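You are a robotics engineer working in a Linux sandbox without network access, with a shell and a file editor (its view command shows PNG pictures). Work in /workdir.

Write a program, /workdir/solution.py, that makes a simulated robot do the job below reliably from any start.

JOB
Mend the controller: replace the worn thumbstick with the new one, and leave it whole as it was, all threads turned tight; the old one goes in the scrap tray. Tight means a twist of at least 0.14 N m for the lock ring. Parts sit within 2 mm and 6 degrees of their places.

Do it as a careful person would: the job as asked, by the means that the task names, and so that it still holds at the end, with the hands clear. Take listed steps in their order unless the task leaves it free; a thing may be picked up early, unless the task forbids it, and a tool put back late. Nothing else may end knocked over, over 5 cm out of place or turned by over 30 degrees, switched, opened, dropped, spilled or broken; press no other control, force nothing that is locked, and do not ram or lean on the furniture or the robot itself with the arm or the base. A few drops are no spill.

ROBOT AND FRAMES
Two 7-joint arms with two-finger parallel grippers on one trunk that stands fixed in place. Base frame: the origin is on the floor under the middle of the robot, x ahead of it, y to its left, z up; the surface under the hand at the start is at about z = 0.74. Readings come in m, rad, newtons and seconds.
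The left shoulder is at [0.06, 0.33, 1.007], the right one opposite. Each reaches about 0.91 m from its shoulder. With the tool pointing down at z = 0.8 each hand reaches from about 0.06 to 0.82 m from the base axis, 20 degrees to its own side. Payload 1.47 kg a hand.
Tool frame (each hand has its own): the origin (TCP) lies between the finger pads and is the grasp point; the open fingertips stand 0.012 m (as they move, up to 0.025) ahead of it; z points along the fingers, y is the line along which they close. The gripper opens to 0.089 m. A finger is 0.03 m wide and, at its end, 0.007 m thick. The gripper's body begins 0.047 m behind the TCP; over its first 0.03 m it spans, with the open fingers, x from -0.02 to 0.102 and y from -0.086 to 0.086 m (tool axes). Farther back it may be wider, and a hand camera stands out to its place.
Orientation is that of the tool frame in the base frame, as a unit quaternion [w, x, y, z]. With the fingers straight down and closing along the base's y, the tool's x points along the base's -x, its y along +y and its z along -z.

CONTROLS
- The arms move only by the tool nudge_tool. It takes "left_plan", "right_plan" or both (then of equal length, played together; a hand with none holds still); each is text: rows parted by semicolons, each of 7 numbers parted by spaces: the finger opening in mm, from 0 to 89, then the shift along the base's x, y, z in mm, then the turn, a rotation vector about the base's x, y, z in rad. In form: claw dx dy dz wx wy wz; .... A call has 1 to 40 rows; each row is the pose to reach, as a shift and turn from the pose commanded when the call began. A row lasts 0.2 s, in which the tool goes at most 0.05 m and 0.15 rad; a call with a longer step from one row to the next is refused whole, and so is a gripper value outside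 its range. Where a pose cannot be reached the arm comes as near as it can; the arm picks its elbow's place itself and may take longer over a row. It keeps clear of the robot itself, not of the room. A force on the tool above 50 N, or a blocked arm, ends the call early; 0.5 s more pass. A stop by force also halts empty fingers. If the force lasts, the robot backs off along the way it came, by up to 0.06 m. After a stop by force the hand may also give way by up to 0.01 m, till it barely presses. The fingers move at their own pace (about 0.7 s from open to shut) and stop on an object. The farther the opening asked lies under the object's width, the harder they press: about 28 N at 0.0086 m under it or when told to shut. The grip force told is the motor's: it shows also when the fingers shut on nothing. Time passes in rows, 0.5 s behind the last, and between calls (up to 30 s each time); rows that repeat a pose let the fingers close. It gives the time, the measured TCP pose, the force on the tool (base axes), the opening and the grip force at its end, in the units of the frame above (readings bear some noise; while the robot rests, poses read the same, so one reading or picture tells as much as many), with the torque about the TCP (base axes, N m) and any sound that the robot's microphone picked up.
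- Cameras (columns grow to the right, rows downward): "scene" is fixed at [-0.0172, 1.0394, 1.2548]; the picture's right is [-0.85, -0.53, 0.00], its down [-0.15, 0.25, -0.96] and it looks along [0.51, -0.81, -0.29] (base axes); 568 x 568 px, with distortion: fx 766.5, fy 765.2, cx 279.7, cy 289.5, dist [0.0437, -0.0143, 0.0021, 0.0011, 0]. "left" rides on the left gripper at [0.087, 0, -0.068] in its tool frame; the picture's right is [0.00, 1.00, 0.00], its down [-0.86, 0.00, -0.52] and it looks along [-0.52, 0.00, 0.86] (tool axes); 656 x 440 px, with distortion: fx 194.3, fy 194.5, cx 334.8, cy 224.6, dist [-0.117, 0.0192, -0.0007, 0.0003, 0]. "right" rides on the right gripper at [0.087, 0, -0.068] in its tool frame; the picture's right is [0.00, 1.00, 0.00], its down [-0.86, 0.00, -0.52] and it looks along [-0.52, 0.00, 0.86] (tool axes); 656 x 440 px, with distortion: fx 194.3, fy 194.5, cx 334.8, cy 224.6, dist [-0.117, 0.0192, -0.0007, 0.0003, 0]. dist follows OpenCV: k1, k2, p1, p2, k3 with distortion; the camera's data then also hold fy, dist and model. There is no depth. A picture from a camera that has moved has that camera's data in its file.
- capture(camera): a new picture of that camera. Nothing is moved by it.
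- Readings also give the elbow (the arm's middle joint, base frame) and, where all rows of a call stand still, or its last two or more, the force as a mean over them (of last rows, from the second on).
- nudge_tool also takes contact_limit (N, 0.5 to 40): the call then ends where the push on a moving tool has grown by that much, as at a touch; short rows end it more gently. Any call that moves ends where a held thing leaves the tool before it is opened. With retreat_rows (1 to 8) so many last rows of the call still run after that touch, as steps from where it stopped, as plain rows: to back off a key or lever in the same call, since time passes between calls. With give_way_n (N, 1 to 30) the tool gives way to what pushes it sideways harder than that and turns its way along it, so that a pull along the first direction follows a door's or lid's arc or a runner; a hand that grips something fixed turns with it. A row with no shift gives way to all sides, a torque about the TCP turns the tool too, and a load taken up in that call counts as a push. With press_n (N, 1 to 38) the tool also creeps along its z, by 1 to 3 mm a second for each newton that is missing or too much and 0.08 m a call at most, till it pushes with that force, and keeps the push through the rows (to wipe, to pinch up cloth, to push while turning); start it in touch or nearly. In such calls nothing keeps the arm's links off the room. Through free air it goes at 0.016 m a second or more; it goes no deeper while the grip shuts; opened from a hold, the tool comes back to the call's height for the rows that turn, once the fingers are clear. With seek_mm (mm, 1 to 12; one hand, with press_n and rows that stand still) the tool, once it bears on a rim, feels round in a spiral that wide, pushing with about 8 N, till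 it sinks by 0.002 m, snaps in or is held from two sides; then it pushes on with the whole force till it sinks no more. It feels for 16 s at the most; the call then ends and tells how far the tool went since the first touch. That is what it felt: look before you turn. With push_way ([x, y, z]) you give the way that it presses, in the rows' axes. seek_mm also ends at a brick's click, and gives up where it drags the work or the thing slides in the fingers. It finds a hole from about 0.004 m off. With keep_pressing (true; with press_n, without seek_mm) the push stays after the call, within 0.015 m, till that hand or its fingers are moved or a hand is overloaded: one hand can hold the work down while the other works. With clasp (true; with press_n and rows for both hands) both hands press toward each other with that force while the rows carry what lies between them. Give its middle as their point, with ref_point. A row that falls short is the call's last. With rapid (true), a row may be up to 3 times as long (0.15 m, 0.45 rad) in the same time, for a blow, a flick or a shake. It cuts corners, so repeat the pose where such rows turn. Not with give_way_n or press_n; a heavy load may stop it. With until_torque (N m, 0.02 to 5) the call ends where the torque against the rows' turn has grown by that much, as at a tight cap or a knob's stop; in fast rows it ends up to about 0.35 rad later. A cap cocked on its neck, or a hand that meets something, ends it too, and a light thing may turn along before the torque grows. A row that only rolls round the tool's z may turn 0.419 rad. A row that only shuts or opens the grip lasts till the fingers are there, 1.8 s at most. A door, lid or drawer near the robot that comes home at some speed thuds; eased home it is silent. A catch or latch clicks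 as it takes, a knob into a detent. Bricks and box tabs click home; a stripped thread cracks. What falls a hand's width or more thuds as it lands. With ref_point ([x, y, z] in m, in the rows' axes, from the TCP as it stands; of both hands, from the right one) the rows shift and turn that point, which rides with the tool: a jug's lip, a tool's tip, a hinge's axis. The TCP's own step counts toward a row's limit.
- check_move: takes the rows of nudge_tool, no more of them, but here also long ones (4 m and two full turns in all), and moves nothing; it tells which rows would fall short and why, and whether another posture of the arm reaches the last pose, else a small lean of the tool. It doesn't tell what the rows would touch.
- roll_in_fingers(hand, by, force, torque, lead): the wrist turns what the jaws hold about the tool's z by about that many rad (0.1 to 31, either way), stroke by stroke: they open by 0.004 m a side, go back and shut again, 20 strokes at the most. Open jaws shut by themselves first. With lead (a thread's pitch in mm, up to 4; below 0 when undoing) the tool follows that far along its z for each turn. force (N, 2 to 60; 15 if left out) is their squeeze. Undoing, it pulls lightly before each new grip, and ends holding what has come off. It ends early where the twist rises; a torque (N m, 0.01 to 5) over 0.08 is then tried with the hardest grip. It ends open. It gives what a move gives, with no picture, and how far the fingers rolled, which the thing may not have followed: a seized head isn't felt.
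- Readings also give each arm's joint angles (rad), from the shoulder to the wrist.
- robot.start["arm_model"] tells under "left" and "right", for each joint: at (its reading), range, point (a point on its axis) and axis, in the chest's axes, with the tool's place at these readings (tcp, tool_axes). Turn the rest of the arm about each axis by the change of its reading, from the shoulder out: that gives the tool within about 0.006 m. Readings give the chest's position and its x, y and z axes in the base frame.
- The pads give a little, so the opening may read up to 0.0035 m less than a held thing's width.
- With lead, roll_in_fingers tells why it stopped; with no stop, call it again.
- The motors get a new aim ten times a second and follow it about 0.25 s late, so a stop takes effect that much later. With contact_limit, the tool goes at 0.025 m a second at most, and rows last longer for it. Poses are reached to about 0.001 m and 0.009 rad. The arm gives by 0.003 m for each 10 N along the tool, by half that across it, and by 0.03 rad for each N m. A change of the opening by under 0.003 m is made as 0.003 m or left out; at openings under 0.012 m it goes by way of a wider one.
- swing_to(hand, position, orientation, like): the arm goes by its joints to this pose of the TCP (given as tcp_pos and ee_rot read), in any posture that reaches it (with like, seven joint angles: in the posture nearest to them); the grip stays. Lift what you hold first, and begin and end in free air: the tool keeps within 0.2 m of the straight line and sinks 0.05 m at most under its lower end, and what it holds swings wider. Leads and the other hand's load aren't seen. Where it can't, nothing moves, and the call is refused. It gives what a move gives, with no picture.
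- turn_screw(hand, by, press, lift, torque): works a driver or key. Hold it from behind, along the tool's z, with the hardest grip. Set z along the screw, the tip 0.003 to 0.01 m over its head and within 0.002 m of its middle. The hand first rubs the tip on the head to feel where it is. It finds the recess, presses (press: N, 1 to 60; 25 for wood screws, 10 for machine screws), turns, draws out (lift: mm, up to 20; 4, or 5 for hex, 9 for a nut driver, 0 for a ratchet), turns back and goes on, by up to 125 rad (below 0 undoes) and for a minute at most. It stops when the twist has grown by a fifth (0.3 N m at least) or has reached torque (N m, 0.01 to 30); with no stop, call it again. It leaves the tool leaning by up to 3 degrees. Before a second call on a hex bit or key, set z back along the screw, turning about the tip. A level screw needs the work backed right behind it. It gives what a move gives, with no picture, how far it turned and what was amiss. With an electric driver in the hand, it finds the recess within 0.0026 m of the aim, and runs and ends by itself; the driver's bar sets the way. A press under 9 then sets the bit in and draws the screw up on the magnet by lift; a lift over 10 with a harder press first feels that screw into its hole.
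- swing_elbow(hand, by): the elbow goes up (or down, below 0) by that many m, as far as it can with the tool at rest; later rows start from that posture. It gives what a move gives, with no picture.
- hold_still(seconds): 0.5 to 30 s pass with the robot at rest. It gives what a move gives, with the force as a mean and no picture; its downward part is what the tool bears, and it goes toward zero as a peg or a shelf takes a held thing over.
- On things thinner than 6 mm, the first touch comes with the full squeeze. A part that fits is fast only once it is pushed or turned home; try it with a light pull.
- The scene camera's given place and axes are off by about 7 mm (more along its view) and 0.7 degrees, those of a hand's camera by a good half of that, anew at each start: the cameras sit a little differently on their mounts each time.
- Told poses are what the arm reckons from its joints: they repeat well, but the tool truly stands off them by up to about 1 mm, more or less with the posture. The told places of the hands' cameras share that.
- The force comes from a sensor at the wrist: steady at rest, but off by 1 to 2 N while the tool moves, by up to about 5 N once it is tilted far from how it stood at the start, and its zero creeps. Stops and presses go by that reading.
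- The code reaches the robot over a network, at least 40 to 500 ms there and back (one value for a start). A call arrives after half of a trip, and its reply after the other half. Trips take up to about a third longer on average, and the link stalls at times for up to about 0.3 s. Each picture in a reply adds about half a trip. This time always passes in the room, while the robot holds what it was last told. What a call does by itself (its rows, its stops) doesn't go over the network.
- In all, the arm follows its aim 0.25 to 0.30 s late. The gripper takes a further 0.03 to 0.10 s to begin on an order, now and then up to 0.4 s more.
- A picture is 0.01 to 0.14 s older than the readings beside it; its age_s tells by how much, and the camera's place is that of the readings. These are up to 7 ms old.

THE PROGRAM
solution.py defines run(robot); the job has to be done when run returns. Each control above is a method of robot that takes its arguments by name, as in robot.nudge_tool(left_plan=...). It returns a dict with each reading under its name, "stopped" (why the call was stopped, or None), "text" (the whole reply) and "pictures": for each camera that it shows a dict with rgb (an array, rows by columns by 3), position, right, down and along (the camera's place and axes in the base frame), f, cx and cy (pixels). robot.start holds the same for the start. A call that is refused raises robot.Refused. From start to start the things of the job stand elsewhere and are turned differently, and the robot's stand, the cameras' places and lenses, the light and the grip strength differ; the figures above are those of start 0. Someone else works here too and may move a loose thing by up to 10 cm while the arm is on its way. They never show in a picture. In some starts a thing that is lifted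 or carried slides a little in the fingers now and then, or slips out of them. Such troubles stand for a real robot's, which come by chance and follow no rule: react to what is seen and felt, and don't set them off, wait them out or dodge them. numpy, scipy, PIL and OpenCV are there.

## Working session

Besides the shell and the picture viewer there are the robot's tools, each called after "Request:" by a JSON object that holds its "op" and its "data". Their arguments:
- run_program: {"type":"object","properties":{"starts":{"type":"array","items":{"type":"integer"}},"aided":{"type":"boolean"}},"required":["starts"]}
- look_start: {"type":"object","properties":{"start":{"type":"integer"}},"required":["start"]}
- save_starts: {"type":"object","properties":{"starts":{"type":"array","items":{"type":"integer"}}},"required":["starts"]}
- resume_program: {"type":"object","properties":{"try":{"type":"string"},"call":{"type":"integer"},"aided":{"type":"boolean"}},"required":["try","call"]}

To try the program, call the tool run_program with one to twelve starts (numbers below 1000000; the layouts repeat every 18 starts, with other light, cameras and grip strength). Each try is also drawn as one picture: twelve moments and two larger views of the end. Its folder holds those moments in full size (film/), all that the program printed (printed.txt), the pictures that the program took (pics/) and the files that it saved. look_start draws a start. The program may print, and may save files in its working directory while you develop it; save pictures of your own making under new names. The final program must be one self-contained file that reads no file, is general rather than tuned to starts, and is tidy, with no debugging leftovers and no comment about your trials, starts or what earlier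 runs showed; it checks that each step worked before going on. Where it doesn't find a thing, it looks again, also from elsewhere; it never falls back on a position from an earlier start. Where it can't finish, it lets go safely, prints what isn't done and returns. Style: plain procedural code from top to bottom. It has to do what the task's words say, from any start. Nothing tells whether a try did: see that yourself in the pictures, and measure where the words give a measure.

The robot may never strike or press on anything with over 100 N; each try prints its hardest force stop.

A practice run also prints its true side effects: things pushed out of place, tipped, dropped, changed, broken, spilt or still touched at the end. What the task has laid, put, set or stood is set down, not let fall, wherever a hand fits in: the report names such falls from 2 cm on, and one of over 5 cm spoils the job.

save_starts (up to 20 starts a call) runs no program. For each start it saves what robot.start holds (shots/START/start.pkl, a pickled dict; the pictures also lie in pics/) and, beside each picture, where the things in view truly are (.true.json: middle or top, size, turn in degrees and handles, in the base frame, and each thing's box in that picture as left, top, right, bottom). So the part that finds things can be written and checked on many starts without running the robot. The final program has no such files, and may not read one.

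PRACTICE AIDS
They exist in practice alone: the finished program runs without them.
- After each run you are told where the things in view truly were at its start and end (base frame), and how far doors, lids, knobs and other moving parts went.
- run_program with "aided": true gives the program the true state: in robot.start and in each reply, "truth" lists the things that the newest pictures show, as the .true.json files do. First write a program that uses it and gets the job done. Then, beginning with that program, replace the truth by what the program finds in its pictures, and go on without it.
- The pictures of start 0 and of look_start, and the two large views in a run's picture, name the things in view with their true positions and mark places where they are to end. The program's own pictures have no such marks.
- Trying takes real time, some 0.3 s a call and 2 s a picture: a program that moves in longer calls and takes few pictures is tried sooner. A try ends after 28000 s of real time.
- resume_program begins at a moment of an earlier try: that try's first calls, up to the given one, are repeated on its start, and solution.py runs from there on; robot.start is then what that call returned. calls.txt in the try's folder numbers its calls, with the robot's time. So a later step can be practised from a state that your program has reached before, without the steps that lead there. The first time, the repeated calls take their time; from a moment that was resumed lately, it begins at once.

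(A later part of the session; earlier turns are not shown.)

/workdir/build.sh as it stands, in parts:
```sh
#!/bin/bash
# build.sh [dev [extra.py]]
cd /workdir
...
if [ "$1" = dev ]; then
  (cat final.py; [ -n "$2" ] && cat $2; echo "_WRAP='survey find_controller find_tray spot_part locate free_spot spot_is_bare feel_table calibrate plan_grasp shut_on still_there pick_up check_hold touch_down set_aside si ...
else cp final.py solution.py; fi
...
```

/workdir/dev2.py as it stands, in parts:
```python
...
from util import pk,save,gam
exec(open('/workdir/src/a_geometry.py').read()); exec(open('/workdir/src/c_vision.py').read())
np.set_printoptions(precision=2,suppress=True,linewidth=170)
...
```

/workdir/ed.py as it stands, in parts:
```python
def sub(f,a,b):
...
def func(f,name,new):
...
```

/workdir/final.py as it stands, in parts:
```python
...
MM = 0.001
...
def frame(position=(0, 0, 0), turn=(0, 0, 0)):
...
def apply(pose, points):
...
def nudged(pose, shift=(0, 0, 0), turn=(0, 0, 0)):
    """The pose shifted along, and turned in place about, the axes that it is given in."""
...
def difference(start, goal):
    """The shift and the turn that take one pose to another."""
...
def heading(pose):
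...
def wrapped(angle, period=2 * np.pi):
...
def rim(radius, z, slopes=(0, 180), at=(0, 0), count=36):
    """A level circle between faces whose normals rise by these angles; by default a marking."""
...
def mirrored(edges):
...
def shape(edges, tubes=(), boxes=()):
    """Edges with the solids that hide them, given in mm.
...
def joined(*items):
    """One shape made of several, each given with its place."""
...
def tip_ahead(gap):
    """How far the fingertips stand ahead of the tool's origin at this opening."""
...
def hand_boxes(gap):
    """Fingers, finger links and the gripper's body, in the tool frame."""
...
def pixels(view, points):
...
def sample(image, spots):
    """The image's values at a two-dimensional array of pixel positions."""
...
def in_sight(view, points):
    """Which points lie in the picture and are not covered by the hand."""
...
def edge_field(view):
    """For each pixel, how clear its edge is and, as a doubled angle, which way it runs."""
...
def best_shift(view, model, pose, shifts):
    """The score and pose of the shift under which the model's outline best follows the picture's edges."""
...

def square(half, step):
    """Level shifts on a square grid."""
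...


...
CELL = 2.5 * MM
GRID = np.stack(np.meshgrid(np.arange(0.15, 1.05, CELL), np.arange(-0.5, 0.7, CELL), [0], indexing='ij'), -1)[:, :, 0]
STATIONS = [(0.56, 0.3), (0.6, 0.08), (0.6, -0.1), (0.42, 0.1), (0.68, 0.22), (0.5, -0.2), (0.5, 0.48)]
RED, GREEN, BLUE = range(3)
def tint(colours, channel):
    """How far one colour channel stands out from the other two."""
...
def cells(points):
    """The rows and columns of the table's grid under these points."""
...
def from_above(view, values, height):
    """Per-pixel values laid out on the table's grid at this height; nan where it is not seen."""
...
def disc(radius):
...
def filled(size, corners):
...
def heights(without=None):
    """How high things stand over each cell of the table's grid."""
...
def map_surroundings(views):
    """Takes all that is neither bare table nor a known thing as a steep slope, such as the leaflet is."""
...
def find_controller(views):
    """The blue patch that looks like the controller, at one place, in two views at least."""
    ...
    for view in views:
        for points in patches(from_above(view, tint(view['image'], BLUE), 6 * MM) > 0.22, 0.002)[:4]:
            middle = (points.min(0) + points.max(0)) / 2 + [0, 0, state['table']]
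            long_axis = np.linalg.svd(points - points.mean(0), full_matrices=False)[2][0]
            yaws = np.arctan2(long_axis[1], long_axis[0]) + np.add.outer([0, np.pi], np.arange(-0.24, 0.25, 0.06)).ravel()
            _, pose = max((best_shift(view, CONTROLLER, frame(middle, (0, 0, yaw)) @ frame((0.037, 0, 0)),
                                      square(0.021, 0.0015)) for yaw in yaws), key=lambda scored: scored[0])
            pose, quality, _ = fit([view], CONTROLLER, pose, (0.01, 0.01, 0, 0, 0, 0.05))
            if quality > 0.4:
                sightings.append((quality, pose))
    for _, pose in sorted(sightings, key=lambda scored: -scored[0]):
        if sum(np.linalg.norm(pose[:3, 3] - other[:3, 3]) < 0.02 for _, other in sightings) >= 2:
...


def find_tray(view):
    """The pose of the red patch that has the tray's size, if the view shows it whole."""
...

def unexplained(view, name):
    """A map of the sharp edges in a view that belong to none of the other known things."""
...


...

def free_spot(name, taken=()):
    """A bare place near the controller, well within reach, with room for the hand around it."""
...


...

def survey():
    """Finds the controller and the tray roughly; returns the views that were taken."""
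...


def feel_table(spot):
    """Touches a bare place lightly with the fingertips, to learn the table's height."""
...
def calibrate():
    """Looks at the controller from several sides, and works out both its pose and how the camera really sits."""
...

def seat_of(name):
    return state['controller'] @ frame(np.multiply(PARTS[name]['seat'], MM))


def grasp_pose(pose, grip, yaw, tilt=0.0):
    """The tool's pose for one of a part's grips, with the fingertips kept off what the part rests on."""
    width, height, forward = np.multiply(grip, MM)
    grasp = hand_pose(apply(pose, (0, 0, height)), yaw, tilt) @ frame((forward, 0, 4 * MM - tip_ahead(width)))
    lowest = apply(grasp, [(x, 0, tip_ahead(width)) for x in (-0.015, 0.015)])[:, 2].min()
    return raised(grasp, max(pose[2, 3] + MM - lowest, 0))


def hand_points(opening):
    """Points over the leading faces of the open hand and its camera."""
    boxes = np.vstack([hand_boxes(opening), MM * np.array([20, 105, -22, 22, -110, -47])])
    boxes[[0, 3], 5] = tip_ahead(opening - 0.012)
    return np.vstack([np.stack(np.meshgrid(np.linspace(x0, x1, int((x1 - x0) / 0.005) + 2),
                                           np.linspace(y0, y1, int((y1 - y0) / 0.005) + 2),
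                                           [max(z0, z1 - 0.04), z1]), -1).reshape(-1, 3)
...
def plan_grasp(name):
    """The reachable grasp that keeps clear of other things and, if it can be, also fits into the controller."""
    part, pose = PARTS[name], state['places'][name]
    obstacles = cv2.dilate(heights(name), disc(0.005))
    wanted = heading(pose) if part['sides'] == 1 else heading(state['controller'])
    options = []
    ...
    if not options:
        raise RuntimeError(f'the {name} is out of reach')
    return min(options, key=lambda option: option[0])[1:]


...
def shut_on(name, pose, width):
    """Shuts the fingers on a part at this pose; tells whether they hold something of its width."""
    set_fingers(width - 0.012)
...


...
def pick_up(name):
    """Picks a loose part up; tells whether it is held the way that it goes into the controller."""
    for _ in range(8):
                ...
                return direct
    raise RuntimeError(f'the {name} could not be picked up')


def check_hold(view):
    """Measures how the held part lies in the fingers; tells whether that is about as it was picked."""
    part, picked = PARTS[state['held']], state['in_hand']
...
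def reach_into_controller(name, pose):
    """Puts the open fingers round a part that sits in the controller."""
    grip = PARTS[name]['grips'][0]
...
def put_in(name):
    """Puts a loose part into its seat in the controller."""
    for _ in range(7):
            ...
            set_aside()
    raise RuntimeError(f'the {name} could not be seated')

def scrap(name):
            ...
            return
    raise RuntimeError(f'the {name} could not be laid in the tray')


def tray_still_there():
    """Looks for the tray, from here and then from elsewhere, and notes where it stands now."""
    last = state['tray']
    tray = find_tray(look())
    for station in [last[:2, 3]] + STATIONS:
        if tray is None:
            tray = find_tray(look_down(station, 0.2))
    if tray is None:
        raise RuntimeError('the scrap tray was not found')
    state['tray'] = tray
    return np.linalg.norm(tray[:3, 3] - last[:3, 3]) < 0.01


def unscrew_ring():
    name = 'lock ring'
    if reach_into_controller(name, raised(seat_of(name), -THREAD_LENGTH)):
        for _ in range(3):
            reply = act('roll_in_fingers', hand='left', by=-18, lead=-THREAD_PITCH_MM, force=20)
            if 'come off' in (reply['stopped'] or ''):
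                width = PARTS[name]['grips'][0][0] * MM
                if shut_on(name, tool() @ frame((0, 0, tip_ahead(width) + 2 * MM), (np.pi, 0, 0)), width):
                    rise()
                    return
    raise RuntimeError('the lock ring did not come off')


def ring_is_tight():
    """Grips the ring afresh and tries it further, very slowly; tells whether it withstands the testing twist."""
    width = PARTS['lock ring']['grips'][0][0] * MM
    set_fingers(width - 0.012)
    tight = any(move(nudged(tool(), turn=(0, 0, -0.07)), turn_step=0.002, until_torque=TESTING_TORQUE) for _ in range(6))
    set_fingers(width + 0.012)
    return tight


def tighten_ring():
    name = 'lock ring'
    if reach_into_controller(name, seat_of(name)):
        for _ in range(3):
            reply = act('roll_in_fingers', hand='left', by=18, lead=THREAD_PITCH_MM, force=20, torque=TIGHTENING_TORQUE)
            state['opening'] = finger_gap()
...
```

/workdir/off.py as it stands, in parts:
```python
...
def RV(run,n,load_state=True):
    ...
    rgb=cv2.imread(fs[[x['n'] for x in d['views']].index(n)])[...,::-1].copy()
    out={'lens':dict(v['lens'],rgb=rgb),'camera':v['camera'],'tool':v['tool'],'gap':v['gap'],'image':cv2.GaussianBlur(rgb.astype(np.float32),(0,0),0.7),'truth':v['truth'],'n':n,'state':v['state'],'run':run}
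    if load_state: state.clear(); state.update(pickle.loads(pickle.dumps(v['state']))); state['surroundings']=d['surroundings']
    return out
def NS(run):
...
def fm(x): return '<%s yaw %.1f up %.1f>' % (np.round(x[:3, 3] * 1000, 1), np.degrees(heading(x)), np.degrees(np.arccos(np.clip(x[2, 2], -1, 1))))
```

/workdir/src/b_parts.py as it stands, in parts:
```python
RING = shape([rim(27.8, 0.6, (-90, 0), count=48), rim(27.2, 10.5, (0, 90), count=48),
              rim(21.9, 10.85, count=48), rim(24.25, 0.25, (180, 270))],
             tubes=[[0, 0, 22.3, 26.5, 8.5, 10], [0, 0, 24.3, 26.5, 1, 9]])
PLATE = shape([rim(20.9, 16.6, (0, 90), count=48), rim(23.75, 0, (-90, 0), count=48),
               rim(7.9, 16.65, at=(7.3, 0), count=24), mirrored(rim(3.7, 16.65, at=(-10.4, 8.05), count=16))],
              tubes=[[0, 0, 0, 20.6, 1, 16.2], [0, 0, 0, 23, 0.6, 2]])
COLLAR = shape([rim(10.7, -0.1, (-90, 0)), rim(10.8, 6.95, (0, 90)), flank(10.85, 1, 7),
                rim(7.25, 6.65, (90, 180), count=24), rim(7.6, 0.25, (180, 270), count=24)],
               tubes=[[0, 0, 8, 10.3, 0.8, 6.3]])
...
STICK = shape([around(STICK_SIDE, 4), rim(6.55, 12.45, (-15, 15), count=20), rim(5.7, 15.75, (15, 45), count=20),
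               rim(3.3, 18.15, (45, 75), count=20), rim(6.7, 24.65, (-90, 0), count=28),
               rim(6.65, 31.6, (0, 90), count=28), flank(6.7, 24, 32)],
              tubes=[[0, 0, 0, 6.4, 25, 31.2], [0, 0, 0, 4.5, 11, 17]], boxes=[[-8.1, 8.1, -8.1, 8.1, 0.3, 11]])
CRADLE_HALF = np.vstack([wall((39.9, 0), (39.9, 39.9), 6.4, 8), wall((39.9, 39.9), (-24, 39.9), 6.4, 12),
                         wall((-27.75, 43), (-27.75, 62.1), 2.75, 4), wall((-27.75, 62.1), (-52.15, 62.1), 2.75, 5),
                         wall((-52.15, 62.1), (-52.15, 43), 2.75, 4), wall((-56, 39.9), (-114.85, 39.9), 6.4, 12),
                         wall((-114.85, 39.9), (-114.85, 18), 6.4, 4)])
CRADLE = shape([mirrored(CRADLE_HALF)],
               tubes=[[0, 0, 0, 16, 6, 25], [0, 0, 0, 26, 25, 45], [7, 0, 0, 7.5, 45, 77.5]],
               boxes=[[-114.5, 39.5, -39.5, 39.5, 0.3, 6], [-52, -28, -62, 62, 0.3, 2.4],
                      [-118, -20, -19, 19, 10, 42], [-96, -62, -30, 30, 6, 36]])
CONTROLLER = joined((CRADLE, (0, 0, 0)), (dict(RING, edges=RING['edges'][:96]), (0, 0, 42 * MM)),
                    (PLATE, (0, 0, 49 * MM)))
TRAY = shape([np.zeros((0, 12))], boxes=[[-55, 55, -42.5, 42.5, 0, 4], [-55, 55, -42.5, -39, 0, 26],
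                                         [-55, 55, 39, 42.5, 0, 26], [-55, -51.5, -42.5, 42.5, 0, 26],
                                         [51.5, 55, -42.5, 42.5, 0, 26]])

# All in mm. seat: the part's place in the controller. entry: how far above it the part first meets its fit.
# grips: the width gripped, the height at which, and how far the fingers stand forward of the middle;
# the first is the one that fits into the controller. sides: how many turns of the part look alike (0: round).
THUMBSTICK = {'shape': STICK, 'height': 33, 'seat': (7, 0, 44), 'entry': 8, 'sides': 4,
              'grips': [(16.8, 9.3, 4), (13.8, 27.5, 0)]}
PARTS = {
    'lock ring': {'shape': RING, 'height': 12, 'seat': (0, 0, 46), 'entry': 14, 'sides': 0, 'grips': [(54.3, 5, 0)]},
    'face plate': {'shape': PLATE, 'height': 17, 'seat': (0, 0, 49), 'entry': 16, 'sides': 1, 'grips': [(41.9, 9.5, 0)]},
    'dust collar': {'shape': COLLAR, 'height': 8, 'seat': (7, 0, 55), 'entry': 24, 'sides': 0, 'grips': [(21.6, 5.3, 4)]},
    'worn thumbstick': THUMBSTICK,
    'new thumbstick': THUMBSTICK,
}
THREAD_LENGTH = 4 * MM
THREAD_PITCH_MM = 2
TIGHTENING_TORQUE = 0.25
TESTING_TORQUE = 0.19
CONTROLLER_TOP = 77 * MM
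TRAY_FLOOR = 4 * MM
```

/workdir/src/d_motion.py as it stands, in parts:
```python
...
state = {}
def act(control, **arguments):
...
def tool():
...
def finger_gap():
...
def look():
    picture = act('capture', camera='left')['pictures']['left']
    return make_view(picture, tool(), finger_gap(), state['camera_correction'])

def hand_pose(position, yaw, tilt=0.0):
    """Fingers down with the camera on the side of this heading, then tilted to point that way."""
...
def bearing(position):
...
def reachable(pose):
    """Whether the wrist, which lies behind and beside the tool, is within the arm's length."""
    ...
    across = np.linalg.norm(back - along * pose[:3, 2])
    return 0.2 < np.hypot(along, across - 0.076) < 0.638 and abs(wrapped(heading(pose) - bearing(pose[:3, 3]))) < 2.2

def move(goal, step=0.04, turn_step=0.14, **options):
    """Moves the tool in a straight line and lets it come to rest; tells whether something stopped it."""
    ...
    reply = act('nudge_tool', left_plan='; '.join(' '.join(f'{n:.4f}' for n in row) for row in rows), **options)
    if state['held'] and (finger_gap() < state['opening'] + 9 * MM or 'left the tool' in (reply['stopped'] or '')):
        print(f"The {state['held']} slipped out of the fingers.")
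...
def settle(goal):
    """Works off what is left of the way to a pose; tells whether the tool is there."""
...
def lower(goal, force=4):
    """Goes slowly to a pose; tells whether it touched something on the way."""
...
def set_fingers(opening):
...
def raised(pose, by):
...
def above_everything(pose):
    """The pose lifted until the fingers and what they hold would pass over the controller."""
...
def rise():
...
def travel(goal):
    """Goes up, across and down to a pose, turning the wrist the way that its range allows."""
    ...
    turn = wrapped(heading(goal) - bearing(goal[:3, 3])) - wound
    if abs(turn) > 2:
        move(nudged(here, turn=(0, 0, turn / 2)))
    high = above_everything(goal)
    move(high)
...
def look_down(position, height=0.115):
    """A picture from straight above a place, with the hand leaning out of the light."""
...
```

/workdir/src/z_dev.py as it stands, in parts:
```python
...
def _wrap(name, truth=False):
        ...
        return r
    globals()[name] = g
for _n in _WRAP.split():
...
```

View /workdir/tmp/a.png

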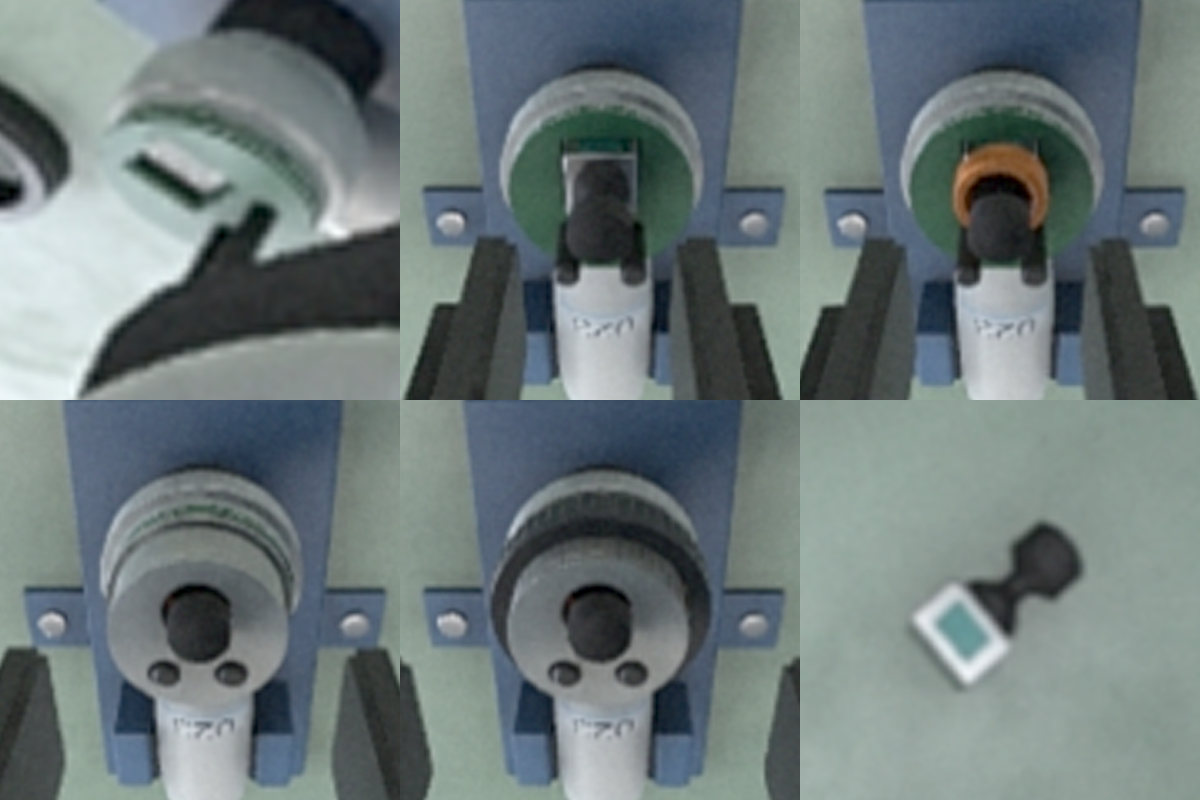

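```bash
cd /workdir; cp -r src tmp/src_v1; python - <<'EOF'
from ed import *
s=open('src/b_parts.py').read()
s=s[:s.index('CRADLE = shape(')]+'''CRADLE = shape([mirrored(CRADLE_HALF)],
               tubes=[[0, 0, 0, 16, 6, 25], [0, 0, 0, 26, 25, 45], [0, 0, 0, 22, 45, 48.5],
                      [-10.4, 8, 0, 3, 48, 65], [-10.4, -8, 0, 3, 48, 65]],
               boxes=[[-114.5, 39.5, -39.5, 39.5, 0.3, 6], [-52, -28, -62, 62, 0.3, 2.4],
                      [-118, -20, -19, 19, 10, 42], [-96, -62, -30, 30, 6, 36]])
CONTROLLER = joined((CRADLE, (0, 0, 0)), (dict(RING, edges=RING['edges'][:96]), (0, 0, 42 * MM)),
                    (PLATE, (0, 0, 49 * MM)), (shape([NO_EDGES], tubes=[[7, 0, 0, 7.5, 45, 77.5]]), (0, 0, 0)))
TRAY = shape([NO_EDGES], boxes=[[-55, 55, -42.5, 42.5, 0, 4], [-55, 55, -42.5, -39, 0, 26], [-55, 55, 39, 42.5, 0, 26],
                                [-55, -51.5, -42.5, 42.5, 0, 26], [51.5, 55, -42.5, 42.5, 0, 26]])

# seat: the part's place in the controller, in mm. entry: how many mm above it the part first meets its fit.
# grips: the width gripped, the height at which, and how far the fingers stand forward of the middle, in mm;
# the first is the one that fits into the controller. sides: how many turns of the part look alike (0: round).
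# steady: the lean from which it falls back upright. rests: the leans at which it can stay on a level surface.
LYING = 1.66
THUMBSTICK = {'shape': STICK, 'colour': 'black', 'sides': 4, 'steady': 0.35, 'rests': (0, LYING),
              'seat': (7, 0, 44), 'entry': 8, 'grips': [(16.8, 9.3, 4), (13.8, 27.5, 0)]}
PARTS = {
    'lock ring': {'shape': RING, 'colour': 'any', 'sides': 0, 'steady': 0.9, 'rests': (0,),
                  'seat': (0, 0, 46), 'entry': 14, 'grips': [(54.3, 5, 0)]},
    'face plate': {'shape': PLATE, 'colour': 'any', 'sides': 1, 'steady': 0.8, 'rests': (0,),
                   'seat': (0, 0, 49), 'entry': 16, 'grips': [(41.9, 9.5, 0)]},
    'dust collar': {'shape': COLLAR, 'colour': 'orange', 'sides': 0, 'steady': 0.8, 'rests': (0, np.pi / 2),
                    'seat': (7, 0, 55), 'entry': 24, 'grips': [(21.6, 5.3, 4)]},
    'worn thumbstick': THUMBSTICK,
    'new thumbstick': THUMBSTICK,
}
THREAD_LENGTH = 4 * MM
THREAD_PITCH_MM = 2
TIGHTENING_TORQUE = 0.25
TESTING_TORQUE = 0.19
CONTROLLER_TOP = 77 * MM
TRAY_FLOOR = 4 * MM
TABLE_COLOUR = np.array([100, 120, 105])


'''
s=s.replace("RING = shape(","NO_EDGES = np.zeros((0, 12))\nRING = shape(",1)
open('src/b_parts.py','w').write(s)
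func('c_vision.py','make_view','''
def make_view(picture, tool, gap, correction, colour_gain):
    camera = frame(picture['position'])
    camera[:3, :3] = Rotation.from_matrix(np.stack([picture[k] for k in ('right', 'down', 'along')], 1)).as_matrix()
    image = cv2.GaussianBlur((picture['rgb'] * colour_gain).astype(np.float32), (0, 0), 0.7)
    return {'lens': picture, 'camera': camera @ correction, 'tool': tool, 'gap': gap, 'image': image}
''')
sub('d_motion.py',"state['camera_correction'])","state['camera_correction'], state['colour_gain'])")
sub('d_motion.py',"bearing(pose[:3, 3]))) < 2.2","bearing(pose[:3, 3]))) < 3")
sub('d_motion.py','''    if abs(turn) > 2:
        move(nudged(here, turn=(0, 0, turn / 2)))
''','''    while abs(turn) > 2:
        move(nudged(tool(), turn=(0, 0, 1.6 * np.sign(turn))))
        turn -= 1.6 * np.sign(turn)
''')

# ---- table
func('e_table.py','solids','''
def seat_of(name):
    return state['controller'] @ frame(np.multiply(PARTS[name]['seat'], MM))


def solids(without=None):
    """The corner points of each solid piece of the things whose places are known."""
    ring = rim(1, 0, count=12)[:, :3]
    things = [(CRADLE, state['controller']), (TRAY, state['tray'])]
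    things += [(PARTS[name]['shape'], seat_of(name)) for name in state['seated']]
    things += [(PARTS[name]['shape'], pose) for name, pose in state['places'].items()
               if name not in (without, state['held'])]
    for model, pose in things:
        for box in model['boxes']:
            yield apply(pose, np.stack(np.meshgrid(*box.reshape(3, 2)), -1).reshape(-1, 3))
        for x, y, _, radius, *levels in model['tubes']:
            yield apply(pose, np.vstack([ring * radius + [x, y, z] for z in levels]))
''')
sub('e_table.py',"6 * MM) > 0.22, 0.002)[:4]","6 * MM) > 0.12, 0.002)[:5]")
sub('e_table.py','''            yaws = np.arctan2(long_axis[1], long_axis[0]) + np.add.outer([0, np.pi], np.arange(-0.24, 0.25, 0.06)).ravel()
            _, pose = max((best_shift(view, CONTROLLER, frame(middle, (0, 0, yaw)) @ frame((0.037, 0, 0)),
                                      square(0.021, 0.0015)) for yaw in yaws), key=lambda scored: scored[0])
''','''            yaws = np.arctan2(long_axis[1], long_axis[0]) + np.add.outer([0, np.pi], np.arange(-0.24, 0.25, 0.06))
            _, pose = best(best_shift(view, CONTROLLER, frame(middle, (0, 0, yaw)) @ frame((0.037, 0, 0)),
                                      square(0.021, 0.0015)) for yaw in yaws.ravel())
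''')
sub('e_table.py',"in sorted(sightings, key=lambda scored: -scored[0]):","in ranked(sightings):")
sub('c_vision.py','def square(half','''def ranked(scored):
    return sorted(scored, key=lambda item: -item[0])


def best(scored):
    return ranked(scored)[0]


def square(half''')
s=open('src/e_table.py').read()
i,j=s.index('def unexplained'),s.index('def free_spot')
s=s[:i]+'''def tray_still_there():
    """Looks for the tray, from here and then from elsewhere, and notes where it stands now."""
    last = state['tray']
    tray = find_tray(look())
    for station in [last[:2, 3]] + STATIONS:
        if tray is None:
            tray = find_tray(look_down(station, 0.2))
    if tray is None:
        raise RuntimeError('the scrap tray was not found')
    state['tray'] = tray
    return np.linalg.norm(tray[:3, 3] - last[:3, 3]) < 0.015


def unexplained(view, name):
    """A map of the sharp edges in a view that belong neither to other known things nor to what the hand holds."""
    edges = np.linalg.norm(edge_field(view), axis=2)
    held = [points_of(name, view['tool'] @ state['in_hand'])] if state['held'] else []
    for corners in [*solids(name), *held]:
        edges[cv2.dilate(filled(edges.shape, pixels(view, corners)), np.ones((11, 11))) > 0] = 0
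    edges = np.nan_to_num(from_above(view, cv2.blur(np.maximum(edges - 0.3, 0), (3, 3)), 8 * MM))
    return edges * (cv2.dilate(state['surroundings'], disc(0.008)) == 0)


def points_of(name, pose):
    return apply(pose, PARTS[name]['shape']['edges'][:, :3])


def lean(pose):
    return np.arccos(np.clip(pose[2, 2], -1, 1))


def attitudes(name, leans):
    """A part at these leans and at all headings, with its middle over the origin and its lowest point level with it."""
    period = 2 * np.pi / (PARTS[name]['sides'] or 24)
    poses = [frame(turn=(0, 0, yaw)) @ frame(turn=(0, angle, 0)) for angle in leans
             for yaw in np.arange(0, (2 * np.pi if angle else period) - 0.1, np.pi / 12)]
    corners = [(points_of(name, pose).min(0), points_of(name, pose).max(0)) for pose in poses]
    return [nudged(pose, [*-(low + high)[:2] / 2, -low[2]]) for pose, (low, high) in zip(poses, corners)]


def plausible(view, name, pose, obstacles):
    """Whether a part at this pose is in sight, has its colour there, and does not reach into other things."""
    points = points_of(name, pose)
    inside = np.vstack([rim((inner + outer) / 2, (bottom + top) / 2, count=12)[:, :3]
                        for _, _, inner, outer, bottom, top in PARTS[name]['shape']['tubes']])
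    colours = sample(view['image'], pixels(view, apply(pose, inside))[None])[0]
    coloured = {'black': colours.mean(1) < 70, 'orange': tint(colours, RED) > 0.12, 'any': True}[PARTS[name]['colour']]
    buried = points[:, 2] - state['table'] < obstacles[cells(points)] - 4 * MM
    return in_sight(view, points).mean() > 0.8 and np.mean(coloured) > 0.6 and buried.mean() < 0.35


def fit_resting(views, name, pose):
    """Fits a part that rests on something level: it may only shift and turn on that."""
    turns = PARTS[name]['sides'] or lean(pose) > 0.1
    return fit(views, PARTS[name]['shape'], pose, (0.01, 0.01, 0, 0, 0, 0.2 * bool(turns)))[:2]


def spot_part(view, name):
    """The pose of a part that rests on the table or on something flat, or None if the view does not show it."""
    model, obstacles = PARTS[name]['shape'], heights(name)
    radius = np.linalg.norm(model['edges'][:, :2], axis=1).max()
    clutter = cv2.GaussianBlur(unexplained(view, name).astype(np.float32), (0, 0), 0.8 * radius / CELL)
    peaks = (clutter == cv2.dilate(clutter, disc(0.015))) & (clutter > 0.003)
    middles = list(GRID[peaks][np.argsort(-clutter[peaks])[:30]])
    if name in state['places']:
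        middles.insert(0, points_of(name, state['places'][name]).mean(0) * [1, 1, 0])
    found, resting = [(0.42, None)], attitudes(name, PARTS[name]['rests'])
    for middle in middles:
        place = frame(middle + [0, 0, state['table'] + min(obstacles[cells(middle)], 0.0064)])
        for score, pose in ranked(best_shift(view, model, place @ way, square(0.018, 0.0012)) for way in resting)[:4]:
            if score > 0.12 and plausible(view, name, pose, obstacles):
                found.append(fit_resting([view], name, pose)[::-1])
        if best(found)[0] > 0.55:
            break
    return best(found)[1]


def search_around(name):
    """Looks from three sides for a part that may lie askew on other things near its last place.

    Returns the pose, or None, and the view from straight above.
    """
    model, obstacles, last = PARTS[name]['shape'], heights(name), state['places'][name][:3, 3] * [1, 1, 0]
    sideways = frame(turn=(0, 0, bearing(last)))[:3, 1]
    views = [look_down(last + offset * sideways, 0.125) for offset in (0.07, -0.07, 0)]
    tops, leaning, guesses = cv2.dilate(obstacles, disc(0.03)), attitudes(name, (0, 0.25, 0.5, 0.85, 1.25, LYING)), []
    for middle in last + square(0.072, 0.036):
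        for level in np.arange(0, min(tops[cells(middle)], CONTROLLER_TOP) + MM, 0.011):
            place = frame(middle + [0, 0, state['table'] + level])
            scored = ranked(best_shift(views[2], model, place @ way, square(0.018, 0.0015)) for way in leaning)
            guesses += [item for item in scored[:20] if plausible(views[2], name, item[1], obstacles)][:3]
    found = [(0.36, None)]
    for _, pose in ranked(guesses)[:40]:
        ray = pose[:3, 3] - views[2]['camera'][:3, 3]
        _, pose = best(best_shift(view, model, pose, np.outer(np.arange(-0.08, 0.08, 0.005), ray)) for view in views[:2])
        pose, _, _ = fit(views, model, pose, (0.01,) * 3 + (0.2,) * 3)
        _, pose = best(best_shift(views[2], model, pose @ frame(turn=(0, 0, spin)), square(0, MM))
                       for spin in np.arange(24) * np.pi / 12)
        pose, quality, _ = fit(views, model, pose, (0.01,) * 3 + (0.2,) * 3)
        if plausible(views[2], name, pose, obstacles):
            found.append((quality, pose))
    return best(found)[1], views[2]


def locate(name, askew=False):
    """Finds a loose part, looking first where it was last known; returns a close view of it."""
    pose = None
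    if name in state['places']:
        view = look_down(state['places'][name][:2, 3])
        pose = None if askew else spot_part(view, name)
        if pose is None:
            pose, view = search_around(name)
    for station in STATIONS:
        if pose is None:
            view = look_down(station, 0.2)
            pose = spot_part(view, name)
            if pose is not None:
                view = look_down(pose[:2, 3])
                pose = spot_part(view, name)
    if pose is None:
        raise RuntimeError(f'the {name} was not found')
    state['places'][name] = pose
    return view


'''+s[j:]
open('src/e_table.py','w').write(s)
func('e_table.py','spot_is_bare','''
def spot_is_bare(view, spot):
    near = np.linalg.norm((GRID - spot)[..., :2], axis=2) < 0.04
    return unexplained(view, state['held'])[near].mean() < 0.006
''')
sub('e_table.py','''def survey():''','''def balance_colours():
    """Sets the camera's colours so that the table, which fills most of the view ahead, always looks the same."""
    view = look_down(STATIONS[1], 0.22)
    height, width = view['image'].shape[:2]
    middle = view['image'][height // 4:height * 3 // 4, width // 8:width * 7 // 8]
    state['colour_gain'] = TABLE_COLOUR / np.median(middle, (0, 1))


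def survey():''')
open('src/e_table.py','a').write('''def get_bearings():
    """Finds the controller, the tray and the new thumbstick, and measures the table and the camera."""
    raise_right_arm()
    balance_colours()
    views = survey()
    map_surroundings(views)
    for view in views:
        pose = spot_part(view, 'new thumbstick')
        if pose is not None:
            state['places']['new thumbstick'] = pose
    locate('new thumbstick')
    feel_table(free_spot(None))
    if not (calibrate() or calibrate()):
        raise RuntimeError('the controller could not be measured')


''')
EOF
tail -c 900 src/e_table.py | head -20
cat > src/f_job.py <<'EOF'
# ---------------------------------------------------------------- picking up and setting down

TRIES = 8
LEAST_TILT, MOST_TILT = -0.35, 1.05


def fingertips(pose, width):
    return apply(pose, [(x, 0, tip_ahead(width)) for x in (-0.015, 0.015)])


def grasp_pose(name, pose, grip, yaw, tilt=0.0):
    """The tool's pose for one of a part's grips, with the fingertips kept off what the part rests on."""
    width, height, forward = np.multiply(grip, MM)
    grasp = hand_pose(apply(pose, (0, 0, height)), yaw, tilt) @ frame((forward, 0, 4 * MM - tip_ahead(width)))
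    return raised(grasp, max(points_of(name, pose)[:, 2].min() + MM - fingertips(grasp, width)[:, 2].min(), 0))


def hand_points(width):
    """Points over the faces of the hand and its camera, with the fingers open round something this wide."""
    boxes = np.vstack([hand_boxes(width + 0.012), MM * np.array([20, 105, -22, 22, -110, -47])])
    boxes[[0, 3], 5] = tip_ahead(width)
    return np.vstack([np.stack(np.meshgrid(np.linspace(x0, x1, int((x1 - x0) / 0.005) + 2),
                                           np.linspace(y0, y1, int((y1 - y0) / 0.005) + 2),
                                           np.linspace(z0, z1, 5)), -1).reshape(-1, 3)
                      for x0, x1, y0, y1, z0, z1 in boxes])


def headroom(points, obstacles):
    """How far the nearest of these points stays above the things on the table."""
    below = obstacles[cells(points)]
    return np.min((points[:, 2] - state['table'] - below)[below > 0], initial=1)


def level_tilt(in_hand):
    """The tilt of the hand at which a part held like this stands upright."""
    return np.arctan2(in_hand[0, 2], -in_hand[2, 2])


def can_stand_up(name, in_hand):
    return LEAST_TILT - PARTS[name]['steady'] < level_tilt(in_hand) < MOST_TILT + PARTS[name]['steady']


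def on_flats(name, grip):
    return PARTS[name]['sides'] == 4 and grip[0] == PARTS[name]['grips'][0][0]


def plan_grasp(name, failed):
    """The reachable grasp that keeps clear of other things and, if it can be, also fits into the controller.

    Returns the tool's pose, the grip, and whether the part can go into the controller like that.
    """
    part, pose = PARTS[name], state['places'][name]
    obstacles = cv2.dilate(heights(name), disc(0.005))
    upright = lean(pose) < 0.1
    facing = heading(pose) if upright else np.arctan2(pose[1, 2], pose[0, 2])
    wanted = facing if part['sides'] == 1 else heading(state['controller'])
    options = []
    for grip in part['grips'] if lean(pose) < 1.1 else [(part['grips'][0][0], 17, 0)]:
        points = hand_points(grip[0] * MM)
        for yaw in facing + np.arange(0, 24, 6 if on_flats(name, grip) else 1) * np.pi / 12:
            for tilt in [0, 0.2, 0.4, 0.6, 0.8] + [LEAST_TILT] * (not upright):
                grasp = grasp_pose(name, pose, grip, yaw, tilt)
                in_hand = np.linalg.inv(grasp) @ pose
                skew, turn = abs(in_hand[1, 2]), abs(wrapped(yaw - wanted))
                if skew < 0.35 and reachable(grasp) and reachable(raised(grasp, 0.08)):
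                    room = headroom(apply(grasp, points), obstacles)
                    direct = upright and grip == part['grips'][0] and tilt == 0 and (part['sides'] != 1 or turn < 1.7)
                    cost = (not direct) + (not can_stand_up(name, in_hand)) + abs(tilt) + 3 * skew + 0.1 * turn
                    cost += 0.5 * (upright and on_flats(name, grip) and not direct)
                    cost += 200 * max(0.006 - room, 0) + 5 * (room < 0)
                    cost += sum(np.abs(grasp - other).max() < 0.3 for other in failed)
                    options.append((-cost, grasp, grip, direct))
    if not options:
        raise RuntimeError(f'the {name} is out of reach')
    return best(options)[1:]


def shut_on(name, pose, grip, leeway=1.5 * MM):
    """Shuts the fingers on a part at this pose; tells whether they hold something of its width."""
    width = grip[0] * MM
    set_fingers(width - 0.012)
    if abs(finger_gap() - width) > leeway:
        set_fingers(width + 0.012)
        return False
    held = np.linalg.inv(tool()) @ pose
    level = hand_pose((0, 0, 0), 0, level_tilt(held))
    spin = heading(level @ held) if PARTS[name]['sides'] and not on_flats(name, grip) else 0
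    state['in_hand'] = nudged(np.linalg.inv(level) @ frame(turn=(0, 0, spin)), held[:3, 3] * [1, 0, 1])
    state['held'], state['width'] = name, finger_gap()
    state['seated'].discard(name)
    return True


def let_go():
    if state['held']:
        state['places'][state['held']] = tool() @ state['in_hand']
        state['held'] = None
        set_fingers(finger_gap() + 0.012)


def still_there(view, name):
    pose, quality = fit_resting([view], name, state['places'][name])
    return quality > 0.28 and np.linalg.norm(difference(state['places'][name], pose)[0]) < 2 * MM


def pick_up(name):
    """Picks a loose part up; tells whether it is held the way that it goes into the controller."""
    failed = []
    for attempt in range(TRIES):
        far_view = locate(name, askew=attempt % 3 == 2)
        seen = state['places'][name]
        grasp, grip, direct = plan_grasp(name, failed)
        hover = raised(grasp, points_of(name, seen)[:, 2].max() + 0.011 - fingertips(grasp, grip[0] * MM)[:, 2].min())
        set_fingers((grip[0] + 12) * MM)
        travel(hover)
        arrived = settle(hover)
        near_view = look()
        if not still_there(near_view, name):
            failed += [grasp] * (attempt > 1)
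            continue
        pose = state['places'][name] = fit_resting([far_view, near_view], name, seen)[0]
        grasp = pose @ np.linalg.inv(seen) @ grasp
        if arrived and not lower(grasp):
            settle(grasp)
        if np.linalg.norm(difference(tool(), grasp)[0]) < 3 * MM and still_there(look(), name):
            if shut_on(name, pose, grip, 1.5 * MM if direct else 4 * MM):
                rise()
                return direct and bool(state['held'])
        failed.append(grasp)
    raise RuntimeError(f'the {name} could not be picked up')


def check_hold(view):
    """Measures how the held part lies in the fingers; tells whether that is about as it was picked."""
    part, picked = PARTS[state['held']], state['in_hand']
    view = dict(view, camera=np.linalg.inv(view['tool']) @ view['camera'], tool=np.eye(4))
    _, pose = best_shift(view, part['shape'], picked, np.outer(np.arange(-2, 8, 0.25), (0, 0, MM)))
    pose, quality, _ = fit([view], part['shape'], pose, (0, 0.3 * MM, 3 * MM, 0, 0, 0.01 * (part['sides'] == 1)))
    middle, shifts = frame((0, 0, part['grips'][0][1] * MM)), square(0.008, 0.0005)[:, [0, 2, 1]]
    pivoted = [nudged(picked @ middle, turn=(0, pitch, 0)) @ np.linalg.inv(middle) for pitch in np.arange(-6, 7) / 10]
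    _, slid = best(best_shift(view, part['shape'], guess, shifts) for guess in pivoted)
    slid, slid_quality, _ = fit([view], part['shape'], slid, (3 * MM, 0.3 * MM, 3 * MM, 0.05, 0.1, 0.1))
    if slid_quality > max(quality + 0.2, 0.45):
        pose, quality = slid, slid_quality
    if quality > 0.4:
        state['in_hand'] = pose
    shift, turn = difference(picked, pose)
    return quality > 0.4 and np.linalg.norm(shift) < 3 * MM and np.linalg.norm(turn) < 0.08


def holding_at(spot, yaw, tilt):
    """The tool's pose that brings the held part down on a spot."""
    pose = hand_pose((0, 0, 0), yaw, tilt)
    points = points_of(state['held'], pose @ state['in_hand'])
    lowest = min(points[:, 2].min(), fingertips(pose, state['width'])[:, 2].min())
    return nudged(pose, spot - [*points[:, :2].mean(0), lowest])


def resting_tilt():
    """The tilt of the hand at which the held part, once let go, stands upright or, failing that, lies."""
    tilt = level_tilt(state['in_hand'])
    if not can_stand_up(state['held'], state['in_hand']):
        tilt -= np.sign(tilt) * LYING
    return np.clip(tilt, LEAST_TILT, MOST_TILT)


def touch_down(goal):
    """Lowers the held part till it rests and lets go; tells whether it did so at about the expected height."""
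    travel(raised(goal, 0.012))
    if state['held'] and lower(raised(goal, -0.012), 3) and state['held'] and tool()[2, 3] < goal[2, 3] + 0.006:
        let_go()
        return True
    return False


def set_aside():
    """Sets the held part down on a bare place of the table; tells whether it got there."""
    name, taken = state['held'], []
    while state['held'] and len(taken) < 3 * TRIES:
        spot = free_spot(name, taken)
        taken.append(spot)
        yaw = bearing(spot) if resting_tilt() > 0.5 else heading(state['controller'])
        goal = holding_at(spot, yaw, resting_tilt())
        if not reachable(goal) or headroom(apply(goal, hand_points(state['width'])), heights()) < 0.008:
            continue
        travel(raised(goal, 0.085))
        if state['held']:
            view = look()
            check_hold(view)
            if spot_is_bare(view, spot) and touch_down(holding_at(spot, yaw, resting_tilt())):
                rise()
                return True
    return False


def lay_in_tray():
    """Sets the held part down in the scrap tray; tells whether it got there."""
    for _ in range(TRIES):
        spot = state['tray'][:3, 3] + [0, 0, TRAY_FLOOR]
        yaw = bearing(spot)
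        spot -= [0.008 * np.cos(yaw), 0.008 * np.sin(yaw), 0]
        goals = [holding_at(spot, yaw, tilt) for tilt in np.arange(0, 0.9, 0.05)]
        goal = next((goal for goal in goals if reachable(goal)), goals[-1])
        travel(raised(goal, 0.085))
        if state['held'] and tray_still_there() and state['held'] and touch_down(goal):
            move(tool() @ frame((0, 0, -0.04)), step=0.01)
            travel(raised(goal, 0.085))
            return tray_still_there()
        if not state['held']:
            break
    return False


def lies_in_tray(name):
    locate(name)
    points = apply(np.linalg.inv(state['tray']), points_of(name, state['places'][name]))
    return bool((np.abs(points[:, :2]) < TRAY['boxes'][0, [1, 3]]).all())


# ---------------------------------------------------------------- working on the controller

def sits_at(name, pose):
    """Whether pictures from two sides show the part at this pose in the controller."""
    part, views = PARTS[name], []
    for yaw in 0, np.pi / 2:
        travel(state['controller'] @ hand_pose((0.004, 0, 0.115), yaw))
        views.append(look())
    found, quality, _ = fit(views, part['shape'], pose, (MM, MM, 5 * MM, 0.02, 0.02, 0.03 * bool(part['sides'])))
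    shift, turn = difference(pose, found)
    return quality > 0.28 and np.linalg.norm(shift) < 1.8 * MM and np.linalg.norm(turn) < 0.06


def is_seated(name):
    """Whether a part sits in its seat; one that left the hand over the controller is looked at."""
    if name not in state['seated'] and np.linalg.norm((state['places'][name] - seat_of(name))[:2, 3]) < 0.04:
        if sits_at(name, seat_of(name)):
            state['seated'].add(name)
            del state['places'][name]
    return name in state['seated']


def reach_into_controller(name, pose):
    """Puts the open fingers round a part that sits in the controller."""
    grip = PARTS[name]['grips'][0]
    grasp = grasp_pose(name, pose, grip, heading(state['controller']))
    hover = raised(grasp, state['table'] + CONTROLLER_TOP + 0.028 - grasp[2, 3])
    rise()
    set_fingers((grip[0] + 12) * MM)
    travel(hover)
    settle(hover)
    return not lower(grasp) and settle(grasp)


def unscrew_ring():
    """Turns the lock ring till it comes off its thread; returns its pose then, or None."""
    if reach_into_controller('lock ring', raised(seat_of('lock ring'), -THREAD_LENGTH)):
        for _ in range(3):
            reply = act('roll_in_fingers', hand='left', by=-18, lead=-THREAD_PITCH_MM, force=20)
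            state['opening'] = finger_gap()
            if 'come off' in (reply['stopped'] or ''):
                return tool() @ frame((0, 0, tip_ahead(finger_gap()) + 2 * MM), (np.pi, 0, 0))
    return None


def take_out(name):
    """Lifts a part out of its seat."""
    if name == 'lock ring':
        pose = unscrew_ring()
    else:
        pose = seat_of(name) if reach_into_controller(name, seat_of(name)) else None
    if pose is None or not shut_on(name, pose, PARTS[name]['grips'][0]):
        set_fingers((PARTS[name]['grips'][0][0] + 12) * MM)
    rise()


def insert():
    """Brings the held part down into its seat and lets go, unless it sits askew in the fingers or won't go in."""
    part, seat = PARTS[state['held']], seat_of(state['held'])
    travel(above_everything(seat @ np.linalg.inv(state['in_hand'])))
    if not state['held'] or not check_hold(look()):
        return
    goal = hand_pose((0, 0, 0), heading(seat @ np.linalg.inv(state['in_hand'])))
    goal = nudged(goal, seat[:3, 3] - apply(goal, state['in_hand'][:3, 3]))
    entry = raised(goal, part['entry'] * MM)
    settle(above_everything(goal))
    if state['held'] and not lower(entry) and state['held']:
        settle(entry)
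    if state['held']:
        lower(raised(goal, -2 * MM), 5)
    if state['held'] and tool()[2, 3] > goal[2, 3] + 1.5 * MM:
        move(tool(), press_n=8, seek_mm=3)
    if tool()[2, 3] < goal[2, 3] + 3 * MM:
        let_go()
    rise()


def ring_is_tight():
    """Grips the ring afresh and tries it further, very slowly; tells whether it withstands the testing twist."""
    width = PARTS['lock ring']['grips'][0][0] * MM
    set_fingers(width - 0.012)
    further = nudged(tool(), turn=(0, 0, -0.07))
    tight = any(move(further, turn_step=0.002, until_torque=TESTING_TORQUE) for _ in range(6))
    set_fingers(width + 0.012)
    return tight


def tighten_ring():
    """Screws the seated ring down; tells whether it is tight and lies level at the end of its thread."""
    if reach_into_controller('lock ring', seat_of('lock ring')):
        for _ in range(3):
            reply = act('roll_in_fingers', hand='left', by=18, lead=THREAD_PITCH_MM, force=20, torque=TIGHTENING_TORQUE)
            state['opening'] = finger_gap()
            if reply['stopped'] and ring_is_tight():
                return sits_at('lock ring', raised(seat_of('lock ring'), -THREAD_LENGTH))
    return False


# ---------------------------------------------------------------- the job

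def get_hold_of(name):
    if is_seated(name):
        take_out(name)
    else:
        pick_up(name)
    return bool(state['held'])


def take_off(name):
    """Takes a part out of the controller and sets it down on the table."""
    for _ in range(TRIES):
        if (state['held'] or get_hold_of(name)) and set_aside():
            return
    raise RuntimeError(f'the {name} could not be taken off')


def scrap(name):
    """Takes a part out of the controller and lays it in the tray."""
    for _ in range(TRIES):
        if (state['held'] or get_hold_of(name)) and lay_in_tray():
            return
        if not state['held'] and not is_seated(name) and lies_in_tray(name):
            return
    raise RuntimeError(f'the {name} could not be laid in the tray')


def put_in(name):
    """Puts a loose part into its seat in the controller."""
    for _ in range(TRIES):
        if not state['held'] and pick_up(name):
            insert()
        if state['held']:
            set_aside()
        if not state['held'] and is_seated(name):
            return
    raise RuntimeError(f'the {name} could not be seated')


def screw_on(name):
    """Puts the ring on and turns it tight; one that runs on badly is taken off and put on again."""
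    for _ in range(3):
        put_in(name)
        if tighten_ring():
            return
        take_off(name)
    raise RuntimeError(f'the {name} could not be turned tight')


def stand_clear():
    """Sets down whatever is still held, and lifts the hand away."""
    if state['held'] and not set_aside() and state['held']:
        lower(raised(tool(), state['table'] - tool()[2, 3]))
        let_go()
    rise()
    move(raised(tool(), 0.1))


def run(robot):
    state.update(robot=robot, reading=robot.start, opening=0.089, held=None, in_hand=np.eye(4), width=0, places={},
                 seated={'lock ring', 'face plate', 'dust collar', 'worn thumbstick'}, table=0.74,
                 camera_correction=np.eye(4), colour_gain=np.ones(3), surroundings=np.zeros(GRID.shape[:2], np.float32))
    steps = [(take_off, 'lock ring'), (take_off, 'face plate'), (take_off, 'dust collar'), (scrap, 'worn thumbstick'),
             (put_in, 'new thumbstick'), (put_in, 'dust collar'), (put_in, 'face plate'), (screw_on, 'lock ring')]
    try:
        get_bearings()
        while steps:
            step, name = steps[0]
            step(name)
            steps.pop(0)
        print('The controller is mended, and the worn thumbstick is in the scrap tray.')
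    except (RuntimeError, robot.Refused) as problem:
        undone = ', '.join(f"{step.__name__.replace('_', ' ')} the {name}" for step, name in steps)
        print(f'Stopped: {problem}. Not done: {undone}.')
    stand_clear()
EOF
python - <<'EOF'
from ed import *
sub('d_motion.py',"finger_gap() < state['opening'] + 9 * MM","finger_gap() < state['width'] - 4 * MM")
sub('f_job.py','''    further = nudged(tool(), turn=(0, 0, -0.07))
    tight = any(move(further, turn_step=0.002, until_torque=TESTING_TORQUE) for _ in range(6))
''','''    tight = any(move(nudged(tool(), turn=(0, 0, -0.07)), turn_step=0.002, until_torque=TESTING_TORQUE)
                for _ in range(6))
''')
sub('z_dev.py',"    globals()[name] = g","    g.__name__ = name; globals()[name] = g")
s=open('build.sh').read(); import re
s=re.sub(r"_WRAP='.*'","_WRAP='survey find_controller find_tray spot_part search_around locate free_spot spot_is_bare feel_table calibrate plan_grasp shut_on still_there pick_up check_hold touch_down set_aside lay_in_tray lies_in_tray sits_at reach_into_controller take_out insert put_in scrap take_off tray_still_there unscrew_ring ring_is_tight tighten_ring'",s)
open('build.sh','w').write(s)
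s=open('off.py').read()
s=s.replace("rgb.astype(np.float32),(0,0)","(rgb*v['state'].get('colour_gain',1)).astype(np.float32),(0,0)").replace("state['surroundings']=d['surroundings']","state['surroundings']=d['surroundings']; state.setdefault('seated',set())")
open('off.py','w').write(s)
EOF
./build.sh dev; awk 'length>120{print FILENAME": "FNR": "length}' final.py
cat > t18.py <<'EOF'
from off import *
for n,st,T in NS('015_start13'):
    if 112<n<135:
        v=RV('015_start13',n); t=time.time(); p=spot_part(v,'new thumbstick'); print(n,p is not None and (fm(p),points_of('new thumbstick',p).mean(0)*1000,fit_resting([v],'new thumbstick',p)[1]),T['new thumbstick']['centre'],'%.1f'%(time.time()-t))
print(plan_grasp('new thumbstick',[]) if p is not None else '')
ns=NS('015_start117'); vs=[RV('015_start117',n) for n,_,_ in ns[:3]]
h,w=vs[1]['image'].shape[:2]; g=TABLE_COLOUR/np.median(vs[1]['image'][h//4:h*3//4,w//8:w*7//8],(0,1)); print(g)
for v in vs: v['image']=(v['image']*g).astype(np.float32)
print(fm(find_controller(vs)),[find_tray(v) is not None for v in vs])
EOF
python t18.py
```

```text
CONTROLLER,
                                nudged(rough, (by[0], by[1], 0), (0, 0, by[2])), (0.01, 0.01, 0, 0, 0, 0.02),
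                                camera_slack=(0.01,) * 3 + (0.02,) * 3, reaches=(2, 1.5, 1.2, 1.2))
    state['controller'] = pose
    state['camera_correction'] = state['camera_correction'] @ first @ second
    return quality > 0.45


def get_bearings():
    """Finds the controller, the tray and the new thumbstick, and measures the table and the camera."""
    raise_right_arm()
    balance_colours()
    views = survey()
    map_surroundings(views)
    for view in views:
        pose = spot_part(view, 'new thumbstick')
        if pose is not None:
            state['places']['new thumbstick'] = pose
    locate('new thumbstick')
    feel_table(free_spot(None))
1271 solution.py
final.py: 683: 121
115 ('<[493.5 -70.3 749.5] yaw 88.3 up 95.1>', array([493.03, -87.84, 747.97]), 0.5594514710912704) [0.493, -0.087, 0.748] 0.6
117 ('<[493.1 -69.9 749.5] yaw 89.2 up 95.1>', array([492.85, -87.46, 747.97]), 0.6960891225154894) [0.493, -0.087, 0.748] 0.7
119 ('<[493.4 -69.9 749.5] yaw 88.6 up 95.1>', array([493.  , -87.48, 747.97]), 0.5657575347262626) [0.493, -0.087, 0.748] 0.5
123 ('<[304.  329.1 749.5] yaw -48.6 up 95.1>', array([292.42, 342.22, 747.97]), 0.49089199053849786) [0.493, -0.087, 0.748] 2.0
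126 ('<[493.3 -69.9 749.5] yaw 88.9 up 95.1>', array([492.96, -87.48, 747.97]), 0.5492712886535562) [0.493, -0.087, 0.748] 0.6
128 ('<[493.3 -70.2 749.5] yaw 89.0 up 95.1>', array([492.96, -87.75, 747.97]), 0.5716706112619655) [0.493, -0.087, 0.748] 0.4
130 False [0.493, -0.087, 0.748] 2.3
132 ('<[510.8 -75.8 749.5] yaw 49.9 up 95.1>', array([499.5 , -89.18, 747.97]), 0.4500324970007125) [0.493, -0.087, 0.748] 3.8
134 False [0.493, -0.087, 0.748] 3.2

[0.96 0.99 1.01]
<[577.8  89.6 740. ] yaw 0.4 up 0.0> [True, True, True]
```

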